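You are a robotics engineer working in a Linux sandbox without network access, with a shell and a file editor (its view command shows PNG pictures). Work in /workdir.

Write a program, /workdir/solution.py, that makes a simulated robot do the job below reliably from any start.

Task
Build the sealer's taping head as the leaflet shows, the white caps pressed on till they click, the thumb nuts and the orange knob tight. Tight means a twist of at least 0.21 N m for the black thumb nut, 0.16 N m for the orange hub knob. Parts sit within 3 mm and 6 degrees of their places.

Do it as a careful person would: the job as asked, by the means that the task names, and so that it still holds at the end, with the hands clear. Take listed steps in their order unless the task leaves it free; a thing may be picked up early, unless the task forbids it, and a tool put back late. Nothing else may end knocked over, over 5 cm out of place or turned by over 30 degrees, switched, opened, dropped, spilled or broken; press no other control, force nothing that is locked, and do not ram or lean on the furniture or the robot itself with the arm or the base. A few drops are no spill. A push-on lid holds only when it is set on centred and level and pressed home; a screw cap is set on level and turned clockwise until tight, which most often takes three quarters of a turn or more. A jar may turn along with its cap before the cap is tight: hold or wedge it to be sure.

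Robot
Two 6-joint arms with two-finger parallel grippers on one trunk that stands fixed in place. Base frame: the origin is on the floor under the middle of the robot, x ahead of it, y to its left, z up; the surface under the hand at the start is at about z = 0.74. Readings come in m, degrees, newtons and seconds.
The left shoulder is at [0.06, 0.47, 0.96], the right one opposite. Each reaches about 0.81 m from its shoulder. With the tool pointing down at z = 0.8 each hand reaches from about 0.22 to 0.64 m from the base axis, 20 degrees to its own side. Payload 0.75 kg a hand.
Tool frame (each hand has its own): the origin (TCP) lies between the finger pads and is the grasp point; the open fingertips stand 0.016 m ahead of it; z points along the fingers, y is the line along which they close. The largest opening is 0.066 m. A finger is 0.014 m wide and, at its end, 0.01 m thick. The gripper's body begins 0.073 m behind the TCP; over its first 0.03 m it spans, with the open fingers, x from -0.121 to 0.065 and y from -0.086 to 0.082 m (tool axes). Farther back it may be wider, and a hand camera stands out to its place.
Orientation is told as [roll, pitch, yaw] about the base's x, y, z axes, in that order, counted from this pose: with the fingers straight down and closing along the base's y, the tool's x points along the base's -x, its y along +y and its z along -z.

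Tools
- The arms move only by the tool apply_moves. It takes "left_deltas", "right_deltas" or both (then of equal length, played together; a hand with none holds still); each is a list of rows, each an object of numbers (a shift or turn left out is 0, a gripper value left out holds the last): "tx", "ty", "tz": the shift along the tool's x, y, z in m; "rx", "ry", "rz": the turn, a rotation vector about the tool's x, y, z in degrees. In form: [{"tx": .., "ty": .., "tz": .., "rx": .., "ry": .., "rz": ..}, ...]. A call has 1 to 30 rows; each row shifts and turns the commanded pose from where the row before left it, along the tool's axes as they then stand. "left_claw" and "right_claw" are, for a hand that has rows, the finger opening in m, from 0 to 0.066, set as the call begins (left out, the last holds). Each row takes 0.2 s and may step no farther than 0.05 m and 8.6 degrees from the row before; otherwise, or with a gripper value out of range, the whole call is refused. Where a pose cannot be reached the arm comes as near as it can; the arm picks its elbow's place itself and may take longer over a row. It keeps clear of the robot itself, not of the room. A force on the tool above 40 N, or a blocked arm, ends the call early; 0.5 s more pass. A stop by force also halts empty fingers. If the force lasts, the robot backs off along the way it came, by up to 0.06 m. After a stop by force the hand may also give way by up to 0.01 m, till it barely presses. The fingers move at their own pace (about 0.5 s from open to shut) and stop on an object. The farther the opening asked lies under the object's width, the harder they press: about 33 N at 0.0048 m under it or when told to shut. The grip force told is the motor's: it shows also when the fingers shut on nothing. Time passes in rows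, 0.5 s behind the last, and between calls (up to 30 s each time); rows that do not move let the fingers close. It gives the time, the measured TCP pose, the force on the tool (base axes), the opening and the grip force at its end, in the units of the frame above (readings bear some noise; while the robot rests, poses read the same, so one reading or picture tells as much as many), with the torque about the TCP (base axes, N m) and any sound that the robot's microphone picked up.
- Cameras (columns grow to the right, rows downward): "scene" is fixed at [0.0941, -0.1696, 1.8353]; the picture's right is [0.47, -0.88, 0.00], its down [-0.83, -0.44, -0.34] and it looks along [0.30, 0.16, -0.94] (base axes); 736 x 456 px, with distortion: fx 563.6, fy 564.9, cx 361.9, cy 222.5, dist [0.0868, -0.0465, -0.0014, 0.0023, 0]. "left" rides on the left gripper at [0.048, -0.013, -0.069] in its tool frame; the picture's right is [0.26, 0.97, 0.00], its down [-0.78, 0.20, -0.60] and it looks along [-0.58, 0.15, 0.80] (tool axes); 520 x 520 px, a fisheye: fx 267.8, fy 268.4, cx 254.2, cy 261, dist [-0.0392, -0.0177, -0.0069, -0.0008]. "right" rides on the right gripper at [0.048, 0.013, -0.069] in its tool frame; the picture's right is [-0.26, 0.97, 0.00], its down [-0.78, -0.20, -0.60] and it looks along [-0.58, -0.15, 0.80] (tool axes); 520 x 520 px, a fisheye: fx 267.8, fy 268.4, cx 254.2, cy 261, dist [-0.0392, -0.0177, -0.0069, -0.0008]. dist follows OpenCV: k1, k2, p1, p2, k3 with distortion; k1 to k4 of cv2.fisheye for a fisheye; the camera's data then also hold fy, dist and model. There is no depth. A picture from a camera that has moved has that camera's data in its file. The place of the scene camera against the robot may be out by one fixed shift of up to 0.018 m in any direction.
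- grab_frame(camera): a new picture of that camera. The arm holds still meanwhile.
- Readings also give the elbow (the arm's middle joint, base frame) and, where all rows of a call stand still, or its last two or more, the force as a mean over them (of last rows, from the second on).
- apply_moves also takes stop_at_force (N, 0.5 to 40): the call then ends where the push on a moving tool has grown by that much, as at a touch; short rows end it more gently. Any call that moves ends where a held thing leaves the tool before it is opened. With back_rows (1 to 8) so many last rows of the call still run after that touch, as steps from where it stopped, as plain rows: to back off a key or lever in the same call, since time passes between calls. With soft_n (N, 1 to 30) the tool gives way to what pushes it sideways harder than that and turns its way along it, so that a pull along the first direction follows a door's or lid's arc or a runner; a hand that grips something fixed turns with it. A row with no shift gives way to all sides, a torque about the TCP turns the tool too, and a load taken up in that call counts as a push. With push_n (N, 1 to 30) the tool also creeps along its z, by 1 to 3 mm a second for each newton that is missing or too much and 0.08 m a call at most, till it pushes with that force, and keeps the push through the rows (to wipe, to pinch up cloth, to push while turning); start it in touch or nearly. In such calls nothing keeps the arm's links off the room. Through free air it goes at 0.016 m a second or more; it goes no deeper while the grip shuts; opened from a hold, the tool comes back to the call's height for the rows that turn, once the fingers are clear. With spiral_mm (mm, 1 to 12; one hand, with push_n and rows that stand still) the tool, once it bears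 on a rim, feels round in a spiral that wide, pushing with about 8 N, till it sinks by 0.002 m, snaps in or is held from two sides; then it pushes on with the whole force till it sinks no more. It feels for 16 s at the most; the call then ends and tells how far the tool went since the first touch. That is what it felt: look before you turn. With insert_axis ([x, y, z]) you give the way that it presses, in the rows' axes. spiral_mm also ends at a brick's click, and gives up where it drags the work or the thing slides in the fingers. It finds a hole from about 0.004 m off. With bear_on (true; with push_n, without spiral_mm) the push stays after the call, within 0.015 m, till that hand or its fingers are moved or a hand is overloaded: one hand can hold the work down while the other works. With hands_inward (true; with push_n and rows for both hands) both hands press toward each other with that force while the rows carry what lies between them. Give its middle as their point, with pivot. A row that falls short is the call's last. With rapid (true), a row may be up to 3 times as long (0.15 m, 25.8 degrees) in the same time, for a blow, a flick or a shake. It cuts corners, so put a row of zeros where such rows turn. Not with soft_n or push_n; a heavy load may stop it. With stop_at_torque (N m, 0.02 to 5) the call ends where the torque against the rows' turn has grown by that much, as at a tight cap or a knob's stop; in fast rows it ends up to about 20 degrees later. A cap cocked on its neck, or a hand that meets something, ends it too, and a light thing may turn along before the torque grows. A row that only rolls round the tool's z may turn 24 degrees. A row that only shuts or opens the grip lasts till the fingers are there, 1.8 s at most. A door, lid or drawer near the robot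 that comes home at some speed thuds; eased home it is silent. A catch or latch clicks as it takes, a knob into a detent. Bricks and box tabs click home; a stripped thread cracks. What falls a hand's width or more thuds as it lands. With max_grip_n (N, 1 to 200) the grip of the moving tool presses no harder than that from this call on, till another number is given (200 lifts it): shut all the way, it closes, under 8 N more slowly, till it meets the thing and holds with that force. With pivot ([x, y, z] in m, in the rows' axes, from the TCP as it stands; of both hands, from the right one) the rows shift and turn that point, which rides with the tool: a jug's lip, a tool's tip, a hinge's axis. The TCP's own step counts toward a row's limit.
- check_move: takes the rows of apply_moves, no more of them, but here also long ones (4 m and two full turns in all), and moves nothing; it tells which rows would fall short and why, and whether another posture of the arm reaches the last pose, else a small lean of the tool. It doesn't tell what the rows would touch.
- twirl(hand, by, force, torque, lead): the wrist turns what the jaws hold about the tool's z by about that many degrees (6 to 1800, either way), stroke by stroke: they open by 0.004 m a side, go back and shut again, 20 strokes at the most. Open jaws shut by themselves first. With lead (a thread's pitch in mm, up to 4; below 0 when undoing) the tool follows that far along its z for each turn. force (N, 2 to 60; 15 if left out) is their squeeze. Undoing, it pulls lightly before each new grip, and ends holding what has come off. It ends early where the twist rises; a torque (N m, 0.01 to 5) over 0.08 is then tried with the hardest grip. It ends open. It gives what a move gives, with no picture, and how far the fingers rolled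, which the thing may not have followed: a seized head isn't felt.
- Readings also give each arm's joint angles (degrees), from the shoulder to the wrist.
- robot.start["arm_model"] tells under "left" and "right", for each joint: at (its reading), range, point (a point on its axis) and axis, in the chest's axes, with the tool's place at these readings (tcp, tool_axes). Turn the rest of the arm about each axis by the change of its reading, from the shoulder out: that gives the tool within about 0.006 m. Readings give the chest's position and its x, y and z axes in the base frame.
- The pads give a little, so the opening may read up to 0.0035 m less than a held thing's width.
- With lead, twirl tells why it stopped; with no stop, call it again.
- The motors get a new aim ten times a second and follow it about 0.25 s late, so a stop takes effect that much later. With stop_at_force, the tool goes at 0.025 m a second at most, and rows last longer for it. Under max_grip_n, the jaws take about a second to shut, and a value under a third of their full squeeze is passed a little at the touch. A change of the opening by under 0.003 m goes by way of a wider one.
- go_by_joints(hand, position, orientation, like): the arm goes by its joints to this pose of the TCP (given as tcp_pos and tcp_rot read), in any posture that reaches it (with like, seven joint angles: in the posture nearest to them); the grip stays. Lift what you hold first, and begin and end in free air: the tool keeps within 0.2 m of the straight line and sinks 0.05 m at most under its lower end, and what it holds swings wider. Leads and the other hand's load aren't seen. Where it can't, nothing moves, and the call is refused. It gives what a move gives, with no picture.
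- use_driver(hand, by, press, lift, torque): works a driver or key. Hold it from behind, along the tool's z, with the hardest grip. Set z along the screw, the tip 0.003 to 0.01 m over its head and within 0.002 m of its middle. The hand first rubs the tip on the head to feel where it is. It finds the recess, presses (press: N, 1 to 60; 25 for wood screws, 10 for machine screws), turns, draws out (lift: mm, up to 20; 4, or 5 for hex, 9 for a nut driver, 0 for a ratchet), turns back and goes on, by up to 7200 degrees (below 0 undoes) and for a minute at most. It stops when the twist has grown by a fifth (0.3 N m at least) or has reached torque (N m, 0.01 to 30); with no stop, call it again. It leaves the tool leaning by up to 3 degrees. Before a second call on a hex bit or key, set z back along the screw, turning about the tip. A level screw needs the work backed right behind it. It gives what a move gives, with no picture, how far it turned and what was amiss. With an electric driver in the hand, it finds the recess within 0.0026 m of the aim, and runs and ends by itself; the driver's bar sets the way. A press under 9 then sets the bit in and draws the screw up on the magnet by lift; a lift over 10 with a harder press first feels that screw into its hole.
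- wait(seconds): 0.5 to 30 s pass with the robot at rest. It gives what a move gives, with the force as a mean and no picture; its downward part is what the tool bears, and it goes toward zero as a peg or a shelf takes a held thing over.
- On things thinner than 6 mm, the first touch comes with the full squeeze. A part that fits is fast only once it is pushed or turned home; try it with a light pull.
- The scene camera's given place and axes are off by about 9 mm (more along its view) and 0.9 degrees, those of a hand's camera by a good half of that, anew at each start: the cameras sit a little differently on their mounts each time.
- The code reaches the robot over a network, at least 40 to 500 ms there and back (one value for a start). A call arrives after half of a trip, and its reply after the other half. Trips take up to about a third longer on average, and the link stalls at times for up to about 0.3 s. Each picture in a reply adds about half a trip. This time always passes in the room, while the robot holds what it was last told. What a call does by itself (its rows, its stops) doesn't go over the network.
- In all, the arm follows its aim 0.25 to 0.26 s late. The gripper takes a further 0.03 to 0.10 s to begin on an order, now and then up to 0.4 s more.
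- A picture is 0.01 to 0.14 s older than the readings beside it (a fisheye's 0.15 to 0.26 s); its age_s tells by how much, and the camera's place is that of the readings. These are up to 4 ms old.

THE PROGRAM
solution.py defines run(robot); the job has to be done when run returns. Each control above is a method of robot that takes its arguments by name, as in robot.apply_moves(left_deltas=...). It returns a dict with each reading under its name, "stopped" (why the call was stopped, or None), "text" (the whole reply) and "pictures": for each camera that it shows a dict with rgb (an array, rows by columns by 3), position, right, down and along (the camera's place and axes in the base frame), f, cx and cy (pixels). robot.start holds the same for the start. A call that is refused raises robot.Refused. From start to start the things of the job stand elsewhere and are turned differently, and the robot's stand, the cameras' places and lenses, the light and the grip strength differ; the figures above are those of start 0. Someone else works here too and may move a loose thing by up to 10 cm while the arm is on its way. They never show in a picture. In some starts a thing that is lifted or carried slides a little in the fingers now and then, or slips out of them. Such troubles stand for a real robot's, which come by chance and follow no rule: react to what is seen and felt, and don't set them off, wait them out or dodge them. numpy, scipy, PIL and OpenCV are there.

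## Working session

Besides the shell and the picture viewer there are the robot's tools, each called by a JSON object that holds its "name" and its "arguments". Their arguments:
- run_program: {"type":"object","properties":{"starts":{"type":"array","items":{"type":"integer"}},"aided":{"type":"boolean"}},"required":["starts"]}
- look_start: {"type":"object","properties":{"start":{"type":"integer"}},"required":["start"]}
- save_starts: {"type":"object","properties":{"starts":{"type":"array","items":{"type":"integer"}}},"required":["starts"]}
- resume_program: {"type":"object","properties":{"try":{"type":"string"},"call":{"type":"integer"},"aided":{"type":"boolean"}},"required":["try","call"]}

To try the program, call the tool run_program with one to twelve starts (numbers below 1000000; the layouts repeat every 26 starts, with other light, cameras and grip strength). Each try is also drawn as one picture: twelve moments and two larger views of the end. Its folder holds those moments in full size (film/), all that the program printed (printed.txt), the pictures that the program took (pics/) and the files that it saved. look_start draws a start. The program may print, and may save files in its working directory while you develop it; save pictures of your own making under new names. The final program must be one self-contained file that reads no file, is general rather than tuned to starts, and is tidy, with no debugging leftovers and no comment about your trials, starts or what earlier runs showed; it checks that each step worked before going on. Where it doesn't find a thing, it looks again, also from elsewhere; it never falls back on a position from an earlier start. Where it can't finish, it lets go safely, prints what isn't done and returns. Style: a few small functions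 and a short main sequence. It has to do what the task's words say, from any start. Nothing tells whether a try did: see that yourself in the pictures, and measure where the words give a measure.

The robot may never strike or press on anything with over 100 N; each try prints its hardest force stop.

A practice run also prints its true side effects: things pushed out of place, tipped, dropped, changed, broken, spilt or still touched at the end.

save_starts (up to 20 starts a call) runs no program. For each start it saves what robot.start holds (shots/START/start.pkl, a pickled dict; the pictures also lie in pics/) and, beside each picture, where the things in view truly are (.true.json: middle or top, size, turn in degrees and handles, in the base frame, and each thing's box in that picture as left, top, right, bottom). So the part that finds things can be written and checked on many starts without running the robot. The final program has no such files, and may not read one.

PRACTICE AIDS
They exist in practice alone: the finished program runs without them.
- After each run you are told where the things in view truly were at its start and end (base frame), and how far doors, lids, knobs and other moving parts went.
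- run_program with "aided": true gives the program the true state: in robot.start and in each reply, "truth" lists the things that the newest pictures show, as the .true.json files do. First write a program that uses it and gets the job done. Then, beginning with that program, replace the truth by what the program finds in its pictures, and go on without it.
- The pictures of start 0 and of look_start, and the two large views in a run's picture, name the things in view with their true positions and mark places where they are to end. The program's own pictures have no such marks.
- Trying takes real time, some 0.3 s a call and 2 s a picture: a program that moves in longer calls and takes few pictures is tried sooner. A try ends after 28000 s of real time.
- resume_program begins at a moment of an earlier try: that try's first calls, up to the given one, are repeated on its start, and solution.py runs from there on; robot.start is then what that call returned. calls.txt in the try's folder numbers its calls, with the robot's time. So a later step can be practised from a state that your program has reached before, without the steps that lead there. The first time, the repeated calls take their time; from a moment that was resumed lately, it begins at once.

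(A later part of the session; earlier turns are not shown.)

```bash
cd /workdir; cat src/a_base.py src/b_parts.py src/c_view.py
```

```text
"""Builds the sealer's taping head. Lengths are in mm and angles in degrees throughout."""
from collections import namedtuple

import cv2
import numpy as np
from scipy.optimize import least_squares
from scipy.spatial.transform import Rotation

cv2.setNumThreads(1)


# ---------------------------------------------------------------- poses

def pose(xyz=(0, 0, 0), rot=np.eye(3)):
    T = np.eye(4)
    T[:3, :3], T[:3, 3] = rot, xyz
    return T


def turn(axes, degrees):
    return Rotation.from_euler(axes, degrees, degrees=True).as_matrix()


def spin(vector):
    return Rotation.from_rotvec(vector, degrees=True).as_matrix()


def spin_of(rot):
    return Rotation.from_matrix(rot).as_rotvec(degrees=True)


def inv(T):
    return pose(-T[:3, :3].T @ T[:3, 3], T[:3, :3].T)


def put(T, points):
    return np.asarray(points) @ T[:3, :3].T + T[:3, 3]


def length(v):
    return np.sqrt(np.square(v).sum(-1))


def unit(v):
    return v / np.maximum(length(v), 1e-9)[..., None]


def ramp(x, zero, one):
    return np.clip((x - zero) / (one - zero), 0, 1)


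def grid(*ranges):
    return np.stack(np.meshgrid(*ranges, indexing='ij'), -1).astype(np.float32)


# ---------------------------------------------------------------- shapes

# An upright prism: the rectangle of half sizes hx, hy around (x, y), grown by the radius r.
Solid = namedtuple('Solid', 'colour r z0 z1 x y hx hy yaw', defaults=(0, 0, 0, 0, 0))
FLUSH = ('hole', 'bush', 'core')
CORNERS = np.array([(1, 1), (-1, 1), (-1, -1), (1, -1), (1, 1)])


def outline(solid, step):
    """Points round a prism's cross-section and their outward normals, in the prism's own axes."""
    corners, points, normals = CORNERS * (solid.hx, solid.hy), [], []
    for k in range(4):
        n = int(round(np.pi / 2 * solid.r / step))
        angle = (k + (np.arange(n) + .5) / max(n, 1)) * np.pi / 2
        normals.append(np.c_[np.cos(angle), np.sin(angle)])
        points.append(corners[k] + solid.r * normals[-1])
        n = int(length(corners[k + 1] - corners[k]) / step)
        along = (np.arange(n)[:, None] + .5) / max(n, 1)
        normals.append(np.tile(np.roll([(0, 1), (-1, 0), (0, -1), (1, 0)], -k, 0)[0], (n, 1)))
        points.append(corners[k] * (1 - along) + corners[k + 1] * along + solid.r * normals[-1])
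    return np.vstack(points), np.vstack(normals)


def surface(solid, step=2):
    """Points all over a prism, in its own axes."""
    ring = outline(solid, min(step, solid.r))[0]
    face = grid(*(np.arange(-half, half, step) for half in (solid.hx + solid.r, solid.hy + solid.r))).reshape(-1, 2)
    face = face[length(np.maximum(abs(face) - (solid.hx, solid.hy), 0)) < solid.r]
    levels = np.linspace(solid.z0, solid.z1, int((solid.z1 - solid.z0) / step) + 2)
    return np.vstack([np.c_[points, np.full(len(points), z)]
                      for points, heights in ((ring, levels), (face, levels[[0, -1]])) for z in heights])


class Shape:
    """A rigid body made of prisms, with sample points on its rims and along its rounded sides."""

    def __init__(self, *solids):
        self.solids = solids
        self.frames = np.array([pose((s.x, s.y, 0), turn('z', s.yaw)) for s in solids])
        self.sizes = np.array([(s.r, s.z0, s.z1, s.hx, s.hy) for s in solids], float)
        self.flush = np.array([s.colour in FLUSH for s in solids])
        self.colours = np.array([s.colour for s in solids])
        rims, sides = [], []
        for k, (s, frame) in enumerate(zip(solids, self.frames)):
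            points, normals = outline(s, np.clip((s.r + max(s.hx, s.hy)) / 8, 1.2, 4))
            ones, rot = np.ones(len(points)), frame[:3, :3]
            for z, up in ((s.z1, 1), (s.z0, -1)):
                rims.append(np.c_[put(frame, np.c_[points, z * ones]), normals @ rot.T[:2], up * ones, k * ones])
            for sx, sy in {tuple(c * np.sign((s.hx, s.hy))) for c in CORNERS} if not self.flush[k] else ():
                sides += [(*put(frame, (sx * s.hx, sy * s.hy, z)), *sx * rot[:2, 0], *sy * rot[:2, 1], way, k)
                          for z in np.arange(s.z0 + 1.5, s.z1 - 1, 2) for way in (-1, 1)]
        self.rims, self.sides = np.vstack(rims), np.array(sides).reshape(-1, 9)
        low, high = self.rims[:, :3].min(0), self.rims[:, :3].max(0)
        self.centre, self.radius = (low + high) / 2, length(high - low) / 2
        self.skin = np.vstack([put(frame, surface(s)) for s, frame in zip(solids, self.frames) if s.colour not in FLUSH])
        for s in solids:
            if s.colour == 'hole' and s.r > 10:
                self.skin = self.skin[length(self.skin[:, :2]) > s.r]

    def distance(self, points):
        """How far the points are from the body, below zero inside it."""
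        least = np.inf
        for (r, z0, z1, hx, hy), frame in zip(self.sizes[~self.flush], self.frames[~self.flush]):
            local = put(inv(frame), points)
            across = abs(local[..., :2]) - (hx, hy)
            across = length(np.maximum(across, 0)) + np.minimum(across.max(-1), 0) - r
            along = np.maximum(z0 - local[..., 2], local[..., 2] - z1)
            outside = np.hypot(np.maximum(across, 0), np.maximum(along, 0))
            least = np.minimum(least, outside + np.minimum(np.maximum(across, along), 0))
        return least

    def probes(self, rot):
        """For the body turned by rot: low points just inside its parts of the main colour, and points beside it."""
        points, side, up, owner = np.split(self.rims, (3, 6, 7), 1)
        owner = owner[:, 0].astype(int)
        main, depth = self.colours[owner] == self.colours[0], np.diff(self.sizes[owner, 1:3]) * up * (0, 0, 1)
        inside, outside = (np.vstack([(points + step * side - d)[main] for d in (unit(depth), depth / 3)]) for step in (-2, 5))
        outside = np.vstack([outside, (points - 3 * side + 6 * unit(depth))[main]])
        beside = abs(np.vstack([side[main], side[main], unit(depth)[main]]) @ rot[2]) < .75
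        inside, outside = inside @ rot.T, outside[beside & (self.distance(outside) > 3)] @ rot.T
        if self.colours[0] == 'steel':
            inside = inside[inside[:, 2] > inside[:, 2].max() - 4]
        top = (points @ rot[2]).min() + 66
        return [np.random.default_rng(0).permutation(a[a[:, 2] < top])[:80] for a in (inside, outside)]

    def edges(self, eye):
        """The edge points that face the eye: place, outward normal, prism, and whether it is an outline."""
        points, side, up, owner = np.split(self.rims, (3, 6, 7), 1)
        owner, sight = owner[:, 0].astype(int), eye - points
        face, flank = sight[:, 2] * up[:, 0] > 0, ((sight * side).sum(1) > 0) & ~self.flush[owner]
        normals = unit(np.cross(sight, np.cross((0, 0, 1), side)))
        normals *= np.sign((normals * np.where(face[:, None], side, up * (0, 0, 1))).sum(1))[:, None]
        rims = [a[face | flank] for a in (points, normals, owner, face != flank)]
        centres, first, second, way, owner = np.split(self.sides, (3, 5, 7, 8), 1)
        owner, sight = owner[:, 0].astype(int), eye[:2] - centres[:, :2]
        radius = self.sizes[owner, 0]
        angle = np.arctan2(sight[:, 1], sight[:, 0]) + way[:, 0] * np.arccos(np.minimum(radius / length(sight), 1))
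        normals = np.c_[np.cos(angle), np.sin(angle), 0 * angle]
        keep = (radius < length(sight)) & ((normals[:, :2] * first).sum(1) >= 0) & ((normals[:, :2] * second).sum(1) >= 0)
        sides = [a[keep] for a in (centres + radius[:, None] * normals, normals, owner, keep)]
        return [np.concatenate(pair) for pair in zip(rims, sides)]

    def hides(self, eye, points, owner=-1):
        """Which of the points lie behind or inside the body, seen from the eye."""
        r, z0, z1, hx, hy = self.sizes.T[..., None]
        start = np.einsum('kji,kj->ki', self.frames[:, :3, :3], eye - self.frames[:, :3, 3])[:, None]
        way = (points - eye) @ self.frames[:, :3, :3]
        slab = (np.array([z0 + .3, z1 - .3]) - start[..., 2]) / (way[..., 2] + 1e-9)
        enter, leave = np.maximum(slab.min(0), 0), np.minimum(slab.max(0), 1)
        half, start, way = np.stack([hx, hy], -1), start[..., :2], way[..., :2]
        scaled = way / (half + r[..., None]) ** 2
        nearest = np.clip(-(start * scaled).sum(-1) / ((way * scaled).sum(-1) + 1e-9), enter, leave)
        inside = length(np.maximum(abs(start + nearest[..., None] * way) - half, 0)) < r - .3
        other = np.arange(len(r))[:, None] != owner
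        return ((enter < leave) & inside & other)[~self.flush].any(0)


class Thing:
    """A body of one of the known kinds at a pose in the base frame."""

    def __init__(self, kind, T):
        self.kind, self.T, self.loose, self.support, self.level = kind, T, kind not in FURNITURE, 0, False

    @property
    def shape(self):
        return SHAPES[self.kind]

    @property
    def centre(self):
        return put(self.T, self.shape.centre)


# ---------------------------------------------------------------- the parts, each with z = 0 at its foot

TABLE = 740
POSTS = [(38, 134), (38, -134), (-39, 12)]
AXLES = [(37, 58), (27, 0), (33, -58)]
PIVOTS = [(-15, 100), (-15, -100)]
MAST = (135, -30)
AXLE_AT, BLACK_PIN_AT, BLUE_PIN_AT, LINK_HOLE_AT = 85, -32, 34.5, 103


def roller(colour, radius, height, bore, *more):
    return Shape(Solid(colour, radius, 0, height), Solid('hole', bore, 0, height), *more)


def rubber_roller(colour):
    return Shape(Solid(colour, 24, 1.2, 48.8), Solid('bush', 10.4, 0, 50), Solid('hole', 5.6, 0, 50))


def swing_arm(colour, pin):
    tail = min(pin, 0)
    return Shape(Solid(colour, 8.9, 0, 5.8, (AXLE_AT + tail) / 2, 0, (AXLE_AT - tail) / 2),
                 Solid(colour, 10.9, 0, 55.8), Solid('hole', 5.8, 0, 55.8),
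                 Solid('steel', 4.9, 6, 57.6, AXLE_AT), Solid('steel', 2.7, 58, 65.6, AXLE_AT),
                 Solid('steel', 5.8, 6, 13.8, pin), Solid('steel', 2.9, 14, 28.5, pin))


SHAPES = {
    'plate': Shape(
        Solid('yellow', 8, 12.3, 15.8, 0, 0, 47, 142), Solid('grey', 1, 0, 11.8, 0, 0, 49, 179),
        Solid('grey', 8, 12, 15.8, 102, -30, 46, 14), Solid('steel', 3.8, 16, 91.5, *MAST),
        *(Solid('steel', 3.8, 16, 87.7, *at) for at in POSTS),
        *(Solid('steel', 3.9, 16, 71.6, *at) for at in AXLES),
        *(Solid('steel', 4.9, 16, 71.7, *at) for at in PIVOTS),
        *(Solid('steel', 2.4, 16, 25.4, x, side * y) for x, y in ((-28, 74.5), (-43.5, 99.5)) for side in (1, -1)),
        *(Solid('steel', 2, 16, 20.2, 3, side * 160.5, 6, 13.5) for side in (1, -1))),
    'board': Shape(Solid('wood', .5, 0, 9.5, 0, 0, 164, 99),
                   *(Solid('wood', 2.6, 9.5, 27.5, x, y) for x in (0, 66, 132) for y in (-66, 0, 66) if x or y > 0)),
    'leaflet': Shape(Solid('white', .5, 0, 1, 0, 0, 149.5, 209.5)),
    'rack': Shape(*(Solid('white', 1, 0, 15.3, x, 0, 6, 84) for x in (65, -65)), Solid('white', .5, 0, 4, 0, 0, 60, 11.3)),
    'cover': Shape(
        Solid('yellow', 8, 0, 3.8, 0, 0, 47, 142), Solid('ruddy', 6, 4, 16, 10), Solid('ruddy', 10.9, 16, 33.6, 10),
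        Solid('bush', 1, 3.5, 3.9, -27, -79, 12, 33), *(Solid('hole', 4.6, 0, 3.8, *at) for at in POSTS)),
    'roll': Shape(Solid('brown', 57.9, 0, 48), Solid('core', 40.5, 0, 48), Solid('hole', 37.6, 0, 48)),
    'hub': Shape(Solid('black', 44.9, 0, 3.6), Solid('black', 10.9, 3.6, 65.4), Solid('hole', 4.4, 0, 65.4),
                 *(Solid('black', 2, 3.6, 45.2, *turn('z', a)[:2, 0] * 22, 13, 0, a) for a in (90, 210, 330))),
    'black arm': swing_arm('black', BLACK_PIN_AT),
    'blue arm': swing_arm('blue', BLUE_PIN_AT),
    'link': Shape(Solid('grey', 8.9, 0, 8.8, 0, 0, LINK_HOLE_AT),
                  *(Solid('hole', 4.2, 0, 8.8, side * LINK_HOLE_AT) for side in (1, -1))),
    'red roller': rubber_roller('red'),
    'black roller': rubber_roller('black'),
    'brass roller': roller('brass', 13.8, 53.3, 4.7),
    'white roller': roller('white', 11.9, 53.6, 4.6),
    'knob': Shape(Solid('orange', 17, 7, 19), Solid('orange', 9.4, 0, 7), Solid('hole', 4.3, 0, 19),
                  *(Solid('orange', 6, 7, 18.2, *turn('z', a)[:2, 0] * 13.4) for a in range(0, 360, 60))),
    'nut': Shape(Solid('black', 13.6, 6.5, 15.7), Solid('black', 8.9, 0, 6.5), Solid('hole', 4.2, 0, 15.7)),
    'cap': Shape(Solid('white', 8.9, 0, 12.1), Solid('hole', 3.6, 0, 8)),
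    'tube': roller('steel', 7.9, 59.6, 4.4)}


# ---------------------------------------------------------------- pictures

TABLE_RGB = np.array([96., 116., 100.])


def colour_tables():
    """For each named colour, how well each of 64**3 white-balanced RGB values fits it."""
    rgb = np.indices((64, 64, 64)).reshape(3, -1).T.astype(np.float32) * 4 + 2
    hue, saturation, value = cv2.cvtColor(rgb[None], cv2.COLOR_RGB2HSV)[0].T
    light = rgb.mean(1) + 5
    warmth, greenness = (rgb[:, 0] - rgb[:, 2]) / light, (rgb[:, 1] - rgb[:, ::2].mean(1)) / light
    dark, neutral = ramp(light, 62, 48), ramp(greenness, .12, .08)

    def near(middle, half):
        return ramp(abs((hue - middle + 180) % 360 - 180), half + 5, half)

    tables = {
        'green': ramp(abs(warmth + .02), .16, .1) * (1 - neutral) * (1 - dark),
        'yellow': near(52, 9) * ramp(saturation, .5, .65) * ramp(value, 70, 110),
        'brass': near(50, 16) * ramp(saturation, .4, .52) * ramp(value, 25, 40),
        'red': near(3, 10) * ramp(saturation, .45, .6) * ramp(value, 40, 60),
        'orange': near(21, 6) * ramp(saturation, .58, .7) * ramp(value, 80, 120),
        'blue': near(222, 15) * ramp(saturation, .2, .35) * ramp(value, 30, 45),
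        'wood': near(31, 8) * ramp(saturation, .25, .33) * ramp(saturation, .68, .58) * ramp(value, 60, 85),
        'brown': np.maximum(ramp(warmth, .05, .14) * ramp(light, 150, 125), dark) * ramp(abs(warmth - .2), .45, .35),
        'black': np.maximum(ramp(light, 100, 80) * neutral, dark) * ramp(abs(warmth) * light, 24, 14),
        'white': ramp(light, 70, 110) * ramp(abs(warmth), .42, .3) * neutral,
        'grey': ramp(light, 55, 75) * ramp(abs(warmth), .35, .22) * neutral,
        'steel': 1 + 0 * value, 'hole': 1 + 0 * value}
    tables.update(bush=tables['white'], core=tables['wood'], ruddy=np.maximum(tables['red'], tables['orange']))
    shaded = {'black': np.maximum(ramp(light, 90, 70) * ramp(warmth, .05, .2), ramp(light, 130, 110) * neutral),
              'white': ramp(light, 40, 55) * neutral * ramp(abs(warmth), .5, .35)}
    return tables, {name: np.maximum(table, .8 * shaded.get(name, 0)) for name, table in tables.items()}


# The second set also allows for shadow and for light cast by the yellow plates.
COLOURS, LENIENT = colour_tables()


class View:
    """A white-balanced picture of a hand's fisheye camera and the camera's pose T."""

    def __init__(self, picture, gain=np.ones(3)):
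        self.lens = [np.array(v, np.float32) for v in (
            (picture['f'], picture['fy']), (picture['cx'], picture['cy']), picture['dist'])]
        self.T = pose(1000 * np.array(picture['position']), np.array([picture[k] for k in ('right', 'down', 'along')]).T)
        self.T[:3, :3] = spin(spin_of(self.T[:3, :3]))
        rgb = np.ascontiguousarray(picture['rgb'])
        hue, saturation, value = cv2.split(cv2.cvtColor(rgb, cv2.COLOR_RGB2HSV))
        table = (hue > 45) & (hue < 100) & (saturation > 20) & (value > 45)
        self.gain = TABLE_RGB / np.median(rgb[table], 0) if table.mean() > .02 else gain
        self.rgb = cv2.GaussianBlur(rgb * self.gain.astype(np.float32), (0, 0), .6)
        self.code = np.minimum(self.rgb / 4, 63).astype(np.int32) @ np.array((4096, 64, 1), np.int32)
        self.lit = np.zeros(rgb.shape[:2], np.uint8)
        self.lit[5:-5, 5:-5] = cv2.circle(self.lit.copy(), tuple(map(int, self.lens[1])), 270, 1, -1)[5:-5, 5:-5]
        self.clear = self.lit

    @property
    def eye(self):
        return self.T[:3, 3]

    def pixels(self, points):
        focus, centre, k = self.lens
        local = ((points - self.eye) @ self.T[:3, :3]).astype(np.float32)
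        radius = np.hypot(local[..., 0], local[..., 1]) + 1e-6
        angle = np.minimum(np.arctan2(radius, local[..., 2]), 1.4)
        a2 = angle * angle
        scale = angle * (1 + a2 * (k[0] + a2 * (k[1] + a2 * (k[2] + a2 * k[3])))) / radius
        return local[..., :2] * scale[..., None] * focus + centre

    def at(self, image, pixels):
        index = np.clip(np.rint(pixels), 0, np.array(image.shape[1::-1]) - 1).astype(np.int32)
        return image[index[..., 1], index[..., 0]]

    def blank(self, bodies, margin):
        """Leaves the convex hulls of these sets of points, and nothing else, out of all measurements."""
        self.clear = self.lit.copy()
        for points in bodies:
            hull = cv2.convexHull(np.rint(self.pixels(points)).astype(np.int32))
            cv2.fillConvexPoly(self.clear, hull, 0)
            cv2.polylines(self.clear, [hull], True, 0, 2 * margin)


# Edge points of a model, and for each the picture's edges across it: their offsets in pixels and strengths.
Trace = namedtuple('Trace', 'points normals scale offsets strengths')


def visible_edges(view, thing, scene):
    """The thing's edge points that no other thing of the scene and no finger hides."""
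    eye = put(inv(thing.T), view.eye)
    points, normals, owner, outer = thing.shape.edges(eye)
    seen = ~thing.shape.hides(eye, points, owner)
    points, normals = put(thing.T, points), normals @ thing.T[:3, :3].T
    seen &= view.at(view.clear, view.pixels(points)) > 0
    sight = thing.centre - view.eye
    for other in scene:
        apart = other.centre - view.eye
        apart = length(apart - sight * np.clip(apart @ sight / (sight @ sight), 0, 1))
        if other is not thing and apart < other.shape.radius + thing.shape.radius:
            back = inv(other.T)
            seen[seen] = ~other.shape.hides(put(back, view.eye), put(back, points[seen]))
    return points[seen], normals[seen], thing.shape.colours[owner[seen]], outer[seen]


def trace(view, points, normals, colours, outer, reach):
    """Looks for the edges of the right colour in the picture, up to reach pixels to both sides of each point."""
    if not len(points):
        return Trace(points, normals, np.ones(0), *np.zeros((2, 0, 2 * reach + 1)))
    pixels = view.pixels(points)
    along = unit(view.pixels(points + .3 * np.cross(unit(points - view.eye), normals)) - pixels)
    across = along[:, ::-1] * np.float32((1, -1))
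    scale = ((view.pixels(points + .3 * normals) - pixels) * across).sum(1) / .3
    across *= np.sign(scale)[:, None]
    steps = np.arange(-reach - 4, reach + 3, dtype=np.float32)
    line = pixels[:, None] + steps[:, None] * across[:, None]
    one, two = (cv2.remap(view.rgb, line[:, 2:] + side * along[:, None], None, cv2.INTER_LINEAR) for side in (-.7, .7))
    change = (one + two)[:, 2:] - (one + two)[:, :-2]
    slope, skew = length(change) / 4, length(one - two)[:, 2:-2] / 1.4
    before, peak, after = slope[:, :-2], slope[:, 1:-1], slope[:, 2:]
    offsets = steps[4:-2] + np.clip((after - before) / (2 * (2 * peak - before - after) + 1e-6), -.5, .5)
    grain = 2 + length(one[:, 2:-2]) / 70
    strengths = (peak >= before) * (peak > after) * peak ** 2 / (peak ** 2 + 2 * skew ** 2 + grain ** 2)
    code, (strict, member) = view.at(view.code, line), np.empty((2, *line.shape[:2]), np.float32)
    for colour in set(colours):
        own = colours == colour
        strict[own], member[own] = COLOURS[colour][code[own]], LENIENT[colour][code[own]]
    inside = np.maximum(member[:, 2:-4], .8 * member[:, :-6])
    plain, hole = np.isin(colours, ('steel', 'hole'))[:, None], (colours == 'hole')[:, None]
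    strengths *= np.where(plain, .7, inside * np.where(outer[:, None], 1 - .7 * strict[:, 6:], .6 * member[:, 6:]))
    strengths *= (~hole | (change[:, 1:-1].sum(-1) > 0)) * view.at(view.clear, line[:, 4:-2])
    return Trace(points, normals, abs(scale), offsets, strengths)


def match(found, expected, blur):
    """For each point the edge that best fits the expected offset: how far it is from that, and its weight."""
    miss = found.offsets - expected[:, None]
    weight = found.strengths / (1 + (miss / blur) ** 2) ** 2
    rows, best = np.arange(len(miss)), weight.argmax(1)
    return miss[rows, best], weight[rows, best]


def align(look, frame, spread, reach):
    """The rigid motion that brings a model onto its edges in the pictures.

    look(motion, reach) traces the moved model. The motion is about the given frame, whose three shifts and
    three turns are expected to stay within spread. Also gives the motion's six numbers and their information."""
    x, prior = np.zeros(6), np.diag(np.array(spread, float) ** -2)
    motion, information = np.eye(4), prior
    for span in [r for r in (40, 20, 10, 5) if r < reach * 1.4] + [3, 2]:
        found = look(motion, span)
        normals, arms = found.normals @ frame[:3, :3], put(inv(frame), found.points) - x[:3]
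        slopes = np.c_[normals, np.radians(np.cross(arms, normals))] * found.scale[:, None]
        step = np.zeros(6)
        for blur in span * np.array((1, .7, .5, .5)):
            miss, weight = match(found, slopes @ step, blur)
            weighted = slopes.T * weight / (1 + blur ** 2 / 2)
            information = weighted @ slopes + prior
            step += np.linalg.solve(information, weighted @ miss - prior @ (x + step))
        x += step
        motion = frame @ pose(x[:3], spin(x[3:])) @ inv(frame)
    return motion, x, information


def traced(things, views, scene, reach):
    traces = [trace(view, *visible_edges(view, thing, scene), reach) for view in views for thing in things]
    return Trace(*map(np.concatenate, zip(*traces)))


def fit_things(things, views, scene, spread, reach, frame=None):
    """Moves things, as one body, to where the pictures show them; about the first's centre unless a frame is given."""
    starts = [thing.T for thing in things]

    def look(motion, span):
        for thing, start in zip(things, starts):
            thing.T = motion @ start
        return traced(things, views, scene, span)

    motion = align(look, pose(things[0].centre) if frame is None else frame, spread, reach)[0]
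    for thing, start in zip(things, starts):
        thing.T = motion @ start


def search_fit(things, views, scene, spread, frame, offsets, doubt=.93):
    """Fits things from where they are and from the most promising offsets (in the frame); keeps the best fit."""
    starts = [thing.T for thing in things]

    def shifted(offset):
        for thing, start in zip(things, starts):
            thing.T = frame @ offset @ inv(frame) @ start
        return things

    fits = []
    for k, offset in enumerate([np.eye(4)] + sorted(offsets, key=lambda o: -support(shifted(o), views, scene, 5)[0])[:3]):
        fit_things(shifted(offset), views, scene, spread, 10, frame)
        fits.append((*support(things, views, scene), doubt if k else 1, [thing.T for thing in things]))
    score, _, _, best = max(fits, key=lambda fit: fit[0] * fit[1] ** .5 * fit[2])
    for thing, T in zip(things, best):
        thing.T = T
    return score


def fit_camera(view, things, scene, spread, reach):
    """Moves the camera to where the things, as the picture shows them, put it."""
    edges = [np.concatenate(part) for part in zip(*(visible_edges(view, thing, scene) for thing in things))]
    start = view.T

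    def look(motion, span):
        view.T = inv(motion) @ start
        found = trace(view, *edges, span)
        return found._replace(points=put(motion, found.points), normals=found.normals @ motion[:3, :3].T)

    motion, _, information = align(look, pose(view.eye), spread, reach)
    view.T = inv(motion) @ start
    return information


def support(things, views, scene, reach=2):
    """How well the pictures bear out the things' edges (0 to 1), and how many edge points they show."""
    found = traced(things, views, scene, reach)
    count = len(found.points)
    return match(found, np.zeros(count), reach)[1].sum() / (count + 5), count
```

```bash
cd /workdir; cat src/d_hand.py src/e_kinematics.py src/f_find.py
```

```text
# ---------------------------------------------------------------- the hand, in tool axes

def line(a, b, n):
    return np.linspace(a, b, n, dtype=float)


def cage(*levels):
    """Points on the edges of a tapering box, whose levels are (z, x from, x to, y from, y to)."""
    rings = np.array([[(x0, y0, z), (x1, y0, z), (x1, y1, z), (x0, y1, z)] for z, x0, x1, y0, y1 in levels], float)
    return np.vstack([line(rings, np.roll(rings, 1, 1), 5).reshape(-1, 3), line(rings[1:], rings[:-1], 5).reshape(-1, 3)])


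FINGER = [cage((16.3, -1.5, 8.5, 0, 1.5), (-35, -19, 19, 4.5, 23)),
          cage((-35, -19, 19, 4.5, 23), (-42, -22, 27, 5, 25), (-54, -26, 28, 6, 27), (-73, -26, 22, 6, 27))]
FINGER_EDGES = [line((-2.3, .2, 13.9), (-22.6, 5.55, -45), 30), line((8.9, 2.2, 14.2), (18.5, 22, -32.4), 30),
                line((.5, 0, 16.3), (6.5, 0, 16.3), 5)]


def both_fingers(points, gap):
    return [(points + (0, gap / 2, 0)) * (1, side, 1) for side in (1, -1)]


def finger_edges(eye, gap):
    """Points on the outline of the open fingers, with outward normals."""
    points, normals = [], []
    for edge in FINGER_EDGES:
        for run, inner in zip(both_fingers(edge, gap), both_fingers(np.array((2, 5, -12)), gap)):
            normal = unit(np.cross(run - eye, run[-1] - run[0]))
            points.append(run)
            normals.append(normal * np.sign(((run - inner) * normal).sum(1))[:, None])
    return np.vstack(points), np.vstack(normals)


def true_mount(view, told, gap):
    """The camera's true pose on the tool, found from where it sees the open fingers."""
    view.T, black = told, COLOURS['black'][view.code]
    points, normals = finger_edges(view.eye, gap)
    shift, steps = np.zeros(3), np.indices((11, 11, 11)).reshape(3, -1).T - 5
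    for size in (3, 1):
        shifts = shift + size * steps
        inside, outside = (view.at(black, view.pixels(points + side * size * normals - shifts[:, None]))
                           for side in (-.7, .7))
        shift = shifts[np.argsort((outside - inside).mean(1))[:5]].mean(0)
    start = pose(shift) @ told

    def look(motion, span):
        view.T = inv(motion) @ start
        points, normals = finger_edges(view.eye, gap)
        found = trace(view, points, normals, np.full(len(points), 'black'), np.full(len(points), True), span)
        return found._replace(points=put(motion, points))

    return inv(align(look, pose(start[:3, 3]), (5, 5, 5, .2, .2, .2), 10)[0]) @ start


def blank_hand(view, tool, gap, only_front=False):
    """Masks the fingers in a view; only their front faces hide what is held between them."""
    parts = [part[part[:, 0] > 8] if only_front else part for part in FINGER]
    view.blank([put(tool, points) for part in parts for points in both_fingers(part, gap)], 3)


# ---------------------------------------------------------------- the arms' geometry

SHOULDER = {'left': np.array((60., 470, 960)), 'right': np.array((60., -470, 960))}
UPPER_ARM, FOREARM, HAND = np.array((60., 0, 300)), 300, 199.8
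DOWN = np.diag((-1., 1, -1))


def poses(places, rots):
    places, rots = np.asarray(places), np.asarray(rots)
    T = np.zeros(np.broadcast_shapes(places.shape[:-1], rots.shape[:-2]) + (4, 4))
    T[..., :3, :3], T[..., :3, 3], T[..., 3, 3] = rots, places, 1
    return T


def about(axis, degrees):
    """Turns about one of the axes 0, 1, 2, for any array of angles."""
    angle, i, j = np.radians(degrees), (axis + 1) % 3, (axis + 2) % 3
    rots = np.zeros(np.shape(angle) + (3, 3))
    rots[..., axis, axis], rots[..., i, i], rots[..., j, j] = 1, np.cos(angle), np.cos(angle)
    rots[..., j, i], rots[..., i, j] = np.sin(angle), -np.sin(angle)
    return rots


def links_of(side, q):
    """The places and axes of the six joints, and the tool's pose."""
    rot, axes = np.eye(3), []
    for k, axis in enumerate((2, 1, 1, 2, 1, 2)):
        rot = rot @ about(axis, q[..., k])
        axes.append(rot[..., axis])
        if k == 1:
            elbow = SHOULDER[side] + rot @ UPPER_ARM
    wrist = elbow + FOREARM * axes[3]
    places = np.stack(np.broadcast_arrays(SHOULDER[side], SHOULDER[side], elbow, wrist, wrist, wrist), -2)
    return places, np.stack(axes, -2), poses(wrist + HAND * axes[5], rot)


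def tool_of(side, q):
    return links_of(side, q)[2]


def joints_of(side, T):
    """The joint angles for tool poses, elbow up."""
    wrist = T[..., :3, 3] - HAND * T[..., :3, 2] - SHOULDER[side]
    upper, crank = length(UPPER_ARM), np.arctan2(UPPER_ARM[0], UPPER_ARM[2])
    bend = np.arccos(np.clip((length(wrist) ** 2 - upper ** 2 - FOREARM ** 2) / (2 * upper * FOREARM), -1, 1))
    lean = np.arctan2(length(wrist[..., :2]), wrist[..., 2])
    lean = lean - np.arctan2(FOREARM * np.sin(bend), upper + FOREARM * np.cos(bend))
    waist = np.arctan2(wrist[..., 1], wrist[..., 0])
    M = np.swapaxes(about(2, np.degrees(waist)) @ about(1, np.degrees(lean + bend)), -1, -2) @ T[..., :3, :3]
    return np.degrees(np.stack([waist, lean - crank, bend + crank, np.arctan2(M[..., 1, 2], M[..., 0, 2]),
                                np.arccos(np.clip(M[..., 2, 2], -1, 1)), np.arctan2(M[..., 2, 1], -M[..., 2, 0])], -1))


class Model:
    """How an arm's true geometry differs from its readings, learnt from pictures of the base plate.

    The 18 errors are the joints' offsets, the base's shift and turn, and the camera's shift and turn."""
    SPREAD = np.diag((.3, .4, .3, 2.5, 2, 2.2, 1.5, 1.2, 1, .2, .35, .15, .6, .6, .6, .3, .3, .06))
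    SPREAD[(0, 7, 6), (3, 3, 4)] = -.78, -2, 6.6

    def __init__(self, side, mount):
        self.side, self.first_mount, self.errors, self.sightings = side, mount, np.zeros(18), []

    @property
    def base(self):
        return pose(SHOULDER[self.side] + self.errors[6:9], spin(self.errors[9:12])) @ pose(-SHOULDER[self.side])

    @property
    def mount(self):
        return self.first_mount @ pose(self.errors[12:15], spin(self.errors[15:]))

    def tool(self, q):
        return self.base @ tool_of(self.side, q + self.errors[:6])

    def joints(self, T):
        return joints_of(self.side, inv(self.base) @ T) - self.errors[:6]

    def add_sighting(self, q, camera_on_plate, information):
        doubt = np.linalg.inv(information) + np.diag(np.repeat((.3, .05), 3) ** 2)
        self.sightings.append((q, camera_on_plate, np.linalg.cholesky(np.linalg.inv(doubt)).T))

    def misfit(self, scaled_errors, plate_pose):
        self.errors = self.SPREAD @ scaled_errors
        q, cameras, weights = map(np.array, zip(*self.sightings))
        seen, expected = plate_pose @ cameras, self.tool(q) @ self.mount
        miss = np.c_[(seen - expected)[:, :3, 3], spin_of(seen[:, :3, :3] @ np.swapaxes(expected[:, :3, :3], 1, 2))]
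        miss = np.einsum('nij,nj->ni', weights, miss)
        return np.r_[scaled_errors, (miss / (1 + length(miss)[:, None] ** 2 / 25) ** .25).ravel()]


def calibrate(models, plate, plate_known=True):
    """Fits the arms' errors, and the plate's place unless that is known, to all sightings."""
    start = plate.T

    def misfit(x):
        plate.T = start if plate_known else start @ pose((*10 * x[:2], 0), turn('z', x[2]))
        return np.concatenate([x[:3] / 20] + [model.misfit(part, plate.T)
                                              for model, part in zip(models, x[3:].reshape(-1, 18))])

    first = np.concatenate([np.zeros(3)] + [np.linalg.solve(Model.SPREAD, model.errors) for model in models])
    misfit(least_squares(misfit, first, method='lm', max_nfev=8 * len(first), ftol=1e-4).x)


# ---------------------------------------------------------------- finding things

def plate_guesses(view):
    """Poses at which a yellow slab of the plate's size might lie on the table."""
    points = grid(np.arange(100, 750, 8), np.arange(-450, 450, 8), [TABLE + 16])[:, :, 0]
    pixels = view.pixels(points)
    yellow = (COLOURS['yellow'][view.at(view.code, pixels)] - .35) * view.at(view.clear, pixels)
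    for yaw in (0, -12, 12, -24, 24):
        local = grid(np.arange(-160, 161, 8), np.arange(-160, 161, 8)) @ turn('z', yaw)[:2, :2]
        score = cv2.filter2D(yellow.astype(np.float32), -1, (abs(local) < (55, 150)).all(-1).astype(np.float32))
        score[(abs(points[..., :2] - (430, 0)) > (160, 220)).any(-1)] = 0
        yield pose(points.reshape(-1, 3)[score.argmax()] - (0, 0, 16), turn('z', yaw))


def first_sight_of_plate(view):
    """The plate as this view, whose pose is only roughly known, puts it; the view's pose is corrected to match."""
    start, best = view.T, (0, None, view.T)
    for guess in plate_guesses(view):
        view.T, plate = start, Thing('plate', guess)
        fit_things([plate], [view], [], (20, 20, 6, 2, 2, 6), 40)
        fit_things([plate], [view], [], (10, 10, 6, 2, 2, 3), 20)
        level = pose((*plate.T[:2, 3], TABLE), turn('z', spin_of(plate.T[:3, :3])[2]))
        best = max(best, (support([plate], [view], [])[0], level, level @ inv(plate.T) @ start), key=lambda b: b[0])
    view.T = best[2]
    return Thing('plate', best[1]) if best[0] > .3 else None


UPRIGHT, LYING, UPTURNED = (turn('y', angle) for angle in (0, 90, 180))
CYLINDER = [(UPRIGHT, [0]), (LYING, range(0, 180, 12))]
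ONE_SIDED = [(UPRIGHT, [0]), (UPTURNED, [0]), (LYING, range(0, 360, 20))]
ANY_YAW = [(UPRIGHT, range(0, 360, 4))]
# For each kind: how many there are, and the ways it can rest with the yaws at which each looks different.
STOCK = {
    'board': (1, ANY_YAW), 'leaflet': (1, [(turn('y', -62), range(-30, 31, 2))]), 'cover': (1, ANY_YAW),
    'roll': (1, [(UPRIGHT, [0])]), 'hub': (1, [(UPRIGHT, range(0, 120, 10))]),
    'black arm': (1, ANY_YAW), 'blue arm': (1, ANY_YAW),
    'link': (1, [(UPRIGHT, range(0, 180, 2))]), 'rack': (1, []),
    'red roller': (1, CYLINDER), 'black roller': (1, CYLINDER), 'brass roller': (1, CYLINDER),
    'knob': (1, [(UPRIGHT, range(0, 60, 10)), (UPTURNED, range(0, 60, 10)), (LYING, range(0, 360, 20))]),
    'white roller': (2, CYLINDER), 'nut': (3, ONE_SIDED), 'cap': (2, ONE_SIDED), 'tube': (3, CYLINDER)}
FURNITURE, SCREWS = ('plate', 'board', 'leaflet', 'rack'), ('nut', 'knob')
LEVELS = TABLE + np.array((0, 10, 16, 80))


class Volume:
    """For each cell of a box and each colour, the share of the views that see this colour there."""
    CELL, LOW, HIGH = 3, np.array((190, -790, TABLE + 2)), np.array((860, 790, TABLE + 102))
    CHANNELS = ['green', 'brass', 'red', 'orange', 'blue', 'wood', 'brown', 'black', 'white', 'grey']
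    ALIKE = {'yellow': ['brass'], 'steel': ['grey', 'white'], 'grey': ['grey', 'white'], 'white': ['white', 'grey'],
             'bush': ['white', 'grey'], 'core': ['wood'], 'ruddy': ['red', 'orange'], 'hole': []}

    def __init__(self, views, on_table=None):
        self.cells = grid(*(np.arange(a, b, self.CELL) for a, b in zip(self.LOW, self.HIGH)))
        self.shares = np.zeros(self.cells.shape[:3] + (len(self.CHANNELS),), np.uint8)
        self.unseen = np.zeros(self.cells.shape[:3], np.uint8)
        table = np.stack([COLOURS[c] * 255 for c in self.CHANNELS], 1).astype(np.uint8)
        for k in range(0, len(self.cells), 16):
            cells = self.cells[k:k + 16]
            total, weights = np.zeros(self.shares[k:k + 16].shape, np.float32), np.zeros(cells.shape[:3], np.float32)
            for view in views:
                near = (length(cells[:, :, 0] - view.eye) < 480) & (view.at(view.clear, view.pixels(cells[:, :, 0])) > 0)
                pixels = view.pixels(cells[near])
                weight = view.at(view.clear, pixels) * np.float32(300 / length(cells[near] - view.eye)) ** 2
                weights[near] += weight
                total[near] += table[view.at(view.code, pixels)] * weight[..., None]
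            self.shares[k:k + 16] = total / (weights[..., None] + .2)
            self.unseen[k:k + 16] = 255 * .2 / (weights + .2)
        if on_table is None:
            green = cv2.erode(np.uint8(self.shares[:, :, 0, 0] > 150), np.ones((5, 5)))
            on_table = cv2.dilate(cv2.fillConvexPoly(0 * green, cv2.convexHull(cv2.findNonZero(green)), 1), np.ones((3, 3)))
        self.on_table, self.open = on_table, self.shares * cv2.dilate(on_table, np.ones((9, 9)))[..., None, None]

    def holds(self, thing):
        """Whether the thing is over the table."""
        cell = np.clip((thing.centre - self.LOW)[:2] / self.CELL, 0, np.array(self.on_table.shape) - 1).astype(int)
        return thing.kind == 'leaflet' or self.on_table[tuple(cell)]

    def channels(self, colour):
        return [self.CHANNELS.index(c) for c in self.ALIKE.get(colour, [colour])]

    def explain(self, thing):
        """Takes a thing's own colours out of the cells above and below it."""
        if thing.kind == 'leaflet':
            local = put(inv(thing.T), self.cells[:, :, 0])
            self.open[(abs(local[..., 1]) < 225) & (local[..., 2] < 15)] = 0
        for solid, frame in zip(thing.shape.solids, thing.shape.frames):
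            ring = outline(solid._replace(r=solid.r + 3), 2)[0]
            points = put(thing.T @ frame, [(*p, z) for p in ring for z in (solid.z0, solid.z1)])
            hull = cv2.convexHull(np.rint((points - self.LOW)[:, 1::-1] / self.CELL).astype(np.int32))
            under = cv2.fillConvexPoly(0 * self.on_table, hull, 1) > 0
            haze = points[:, 2].max() + (20 if 'grey' in self.ALIKE.get(solid.colour, '') else 200)
            for channel in self.channels(solid.colour):
                self.open[under, :int((haze - self.LOW[2]) / self.CELL), channel] = 0

    def guesses(self, kind, rest, yaws, count):
        """Scores and poses at which the colours inside a thing of this kind fit and those round it do not."""
        shape, found = SHAPES[kind], []
        channel = self.channels(shape.solids[0].colour)[0]
        fresh, seen = np.pad(self.open[..., channel], 1), np.pad(self.shares[..., channel] + self.unseen, 1, 'edge')

        def share(volume, cells, offsets):
            index = np.clip(cells[:, None] + np.rint(offsets / self.CELL).astype(int) + 1, 1, np.array(volume.shape) - 1)
            return volume[index[..., 0], index[..., 1], index[..., 2]].mean(1) / 255

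        lowest = (shape.rims[:, :3] @ rest[2]).min()
        inside, outside = shape.probes(rest)
        first = inside[inside[:, 2].argmax()]
        anchors = np.argwhere(self.open[..., channel] > 110)
        feet = self.LOW[2] + self.CELL * anchors[:, 2] - first[2] + lowest
        anchors = anchors[abs(feet[:, None] - LEVELS[:1 if kind in FURNITURE else 4 if kind in SCREWS else 3]).min(1) <= 1.5]
        for yaw in yaws:
            rot, cells = turn('z', yaw), anchors
            for probes, keep in ((8, 300 + 6000 // len(yaws)), (80, 20 + 1000 // len(yaws))):
                score = share(fresh, cells, (inside[:probes] - first) @ rot.T)
                score -= .8 * share(seen, cells, (outside[:probes] - first) @ rot.T)
                best = np.argsort(-score)[:keep]
                cells, score = cells[best], score[best]
            found += zip(score, poses(self.LOW + self.CELL * cells - rot @ first, rot @ rest))
        found = sorted((f for f in found if f[0] > .15), key=lambda f: -f[0])
        places = np.array([T for _, T in found]).reshape(-1, 4, 4)
        centres, axes = places[:, :3] @ (*shape.centre, 1), places[:, :3, 0 if shape.radius > 55 else 2]
        left, chosen = np.arange(len(found)), []
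        while len(left) and len(chosen) < count:
            chosen.append(left[0])
            left = left[(length(centres[left] - centres[left[0]]) > 12) | (axes[left] @ axes[left[0]] < .7)]
        return [found[k] for k in chosen]


def views_of(thing, views, count=5):
    """The views that show the thing largest."""
    points = put(thing.T, thing.shape.rims[::4, :3])
    worth = [view.at(view.clear, view.pixels(points)).mean() / length(thing.centre - view.eye) ** 2 for view in views]
    return [views[k] for k in np.argsort(worth)[::-1][:count] if worth[k] > 0] or views[:1]


def settle(thing, views, scene):
    """Fits a thing freely, and takes it to rest level on a known surface if that fits the views about as well."""
    lean = min(10, 500 / thing.shape.radius)
    fit_things([thing], views, scene, (5, 5, 5, lean, lean, 8), 10 if thing.shape.radius < 70 else 20)
    free, thing.support, thing.level = thing.T, support([thing], views, scene)[0], False
    axis = free[:3, 2]
    level = np.array((0, 0, np.sign(axis[2]))) if abs(axis[2]) > .7 else unit(axis * (1, 1, 0))
    T = pose(thing.centre, spin(np.degrees(np.cross(axis, level))) @ free[:3, :3]) @ pose(-thing.shape.centre)
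    drop = LEVELS - put(T, thing.shape.rims[:, :3])[:, 2].min()
    if abs(drop).min() < 4 and axis @ level > .96 and thing.support > .15:
        thing.T = pose((0, 0, drop[abs(drop).argmin()])) @ T
        fit_things([thing], views, scene, (2, 2, .5, .1, .1, 3), 3)
        flat = support([thing], views, scene)[0]
        thing.level = flat > .88 * thing.support
        thing.T, thing.support = (thing.T, flat) if thing.level else (free, thing.support)


def intrudes(thing, others):
    """Whether the thing reaches into the table or into one of the others."""
    points = put(thing.T, thing.shape.skin[::len(thing.shape.skin) // 150])
    return points[:, 2].min() < TABLE - 2.5 - thing.shape.radius / 30 or any(
        np.mean(other.shape.distance(put(inv(other.T), points)) < -2) > .06
        or (other.kind == thing.kind and length(other.centre - thing.centre) < 12) for other in others)


def credit(thing, scene, phantoms):
    """The thing's support, less if it is small and rests on nothing known or was found wanting there before."""
    points = put(thing.T, thing.shape.skin[::len(thing.shape.skin) // 150]) - (0, 0, 3)
    floats = thing.shape.radius < 45 and points[:, 2].min() > TABLE + 1 and all(
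        other.shape.distance(put(inv(other.T), points)).min() > 1 for other in scene)
    doubts = sum(other.kind == thing.kind and length(other.centre - thing.centre) < 10 for other in phantoms)
    return thing.support * .7 ** (floats + doubts)


def rack_guesses(views, scene):
    """The rack is mostly hidden by the cover, but the link lies across its rails."""
    places = [pose((*put(link.T, (x, y, 0))[:2], TABLE), turn('z', spin_of(link.T[:3, :3])[2] + yaw))
              for link in scene if link.kind == 'link'
              for x in (-10, 0, 10) for y in range(-80, 81, 20) for yaw in (-6, 0, 6)]
    racks = [Thing('rack', T) for T in places]
    return sorted(racks, key=lambda rack: -support([rack], views_of(rack, views, 3), scene, 6)[0])[:6]


def find(kind, count, volume, views, scene, phantoms):
    """The things of this kind, up to count of them, that the views bear out."""
    queue, tried, found = list(enumerate(rack_guesses(views, scene))) if kind == 'rack' else [], [], []
    for rest in STOCK[kind][1]:
        things = [(score, Thing(kind, T)) for score, T in volume.guesses(kind, *rest, 60 if kind == 'tube' else 6 * count)]
        by_edges = sorted(things, key=lambda entry: -support([entry[1]], views_of(entry[1], views, 3), [], 4)[0])
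        things = dict.fromkeys(thing for pair in zip(things, by_edges) for _, thing in pair)
        queue += zip(range(8 * count), things)
    for rank, thing in sorted(queue, key=lambda entry: entry[0]):
        if rank > 2 * count and sum(thing.support > (.3 if kind in ('board', 'leaflet') else .42) for thing in found) == count:
            break
        seen_in = views_of(thing, views, 5 if thing.shape.radius < 100 else 8)
        settle(thing, seen_in, scene)
        fits = [thing]
        for shift in (-7, 7) if .2 < thing.support < .42 and abs(thing.T[2, 2]) < .3 and kind != 'leaflet' else ():
            fits.append(Thing(kind, thing.T @ pose((0, 0, shift))))
            settle(fits[-1], seen_in, scene)
        for fit in fits:
            fit.support = credit(fit, scene, phantoms)
        tried, found = [t for t in tried + fits if t.support > .23], []
        for thing in sorted(tried, key=lambda t: -t.support):
            if len(found) < count and volume.holds(thing) and not intrudes(thing, scene + found):
                found.append(thing)
    return found


def take_stock(views, scene, on_table=None, phantoms=()):
    """Adds to the scene all that it lacks and the views show; gives the map of the table top."""
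    volume = Volume(views, on_table)
    for thing in scene:
        volume.explain(thing)
    for kind, (count, _) in STOCK.items():
        count -= sum(thing.kind == kind for thing in scene)
        for thing in find(kind, count, volume, views, scene, phantoms) if count else ():
            scene.append(thing)
            volume.explain(thing)
    return volume.on_table
```

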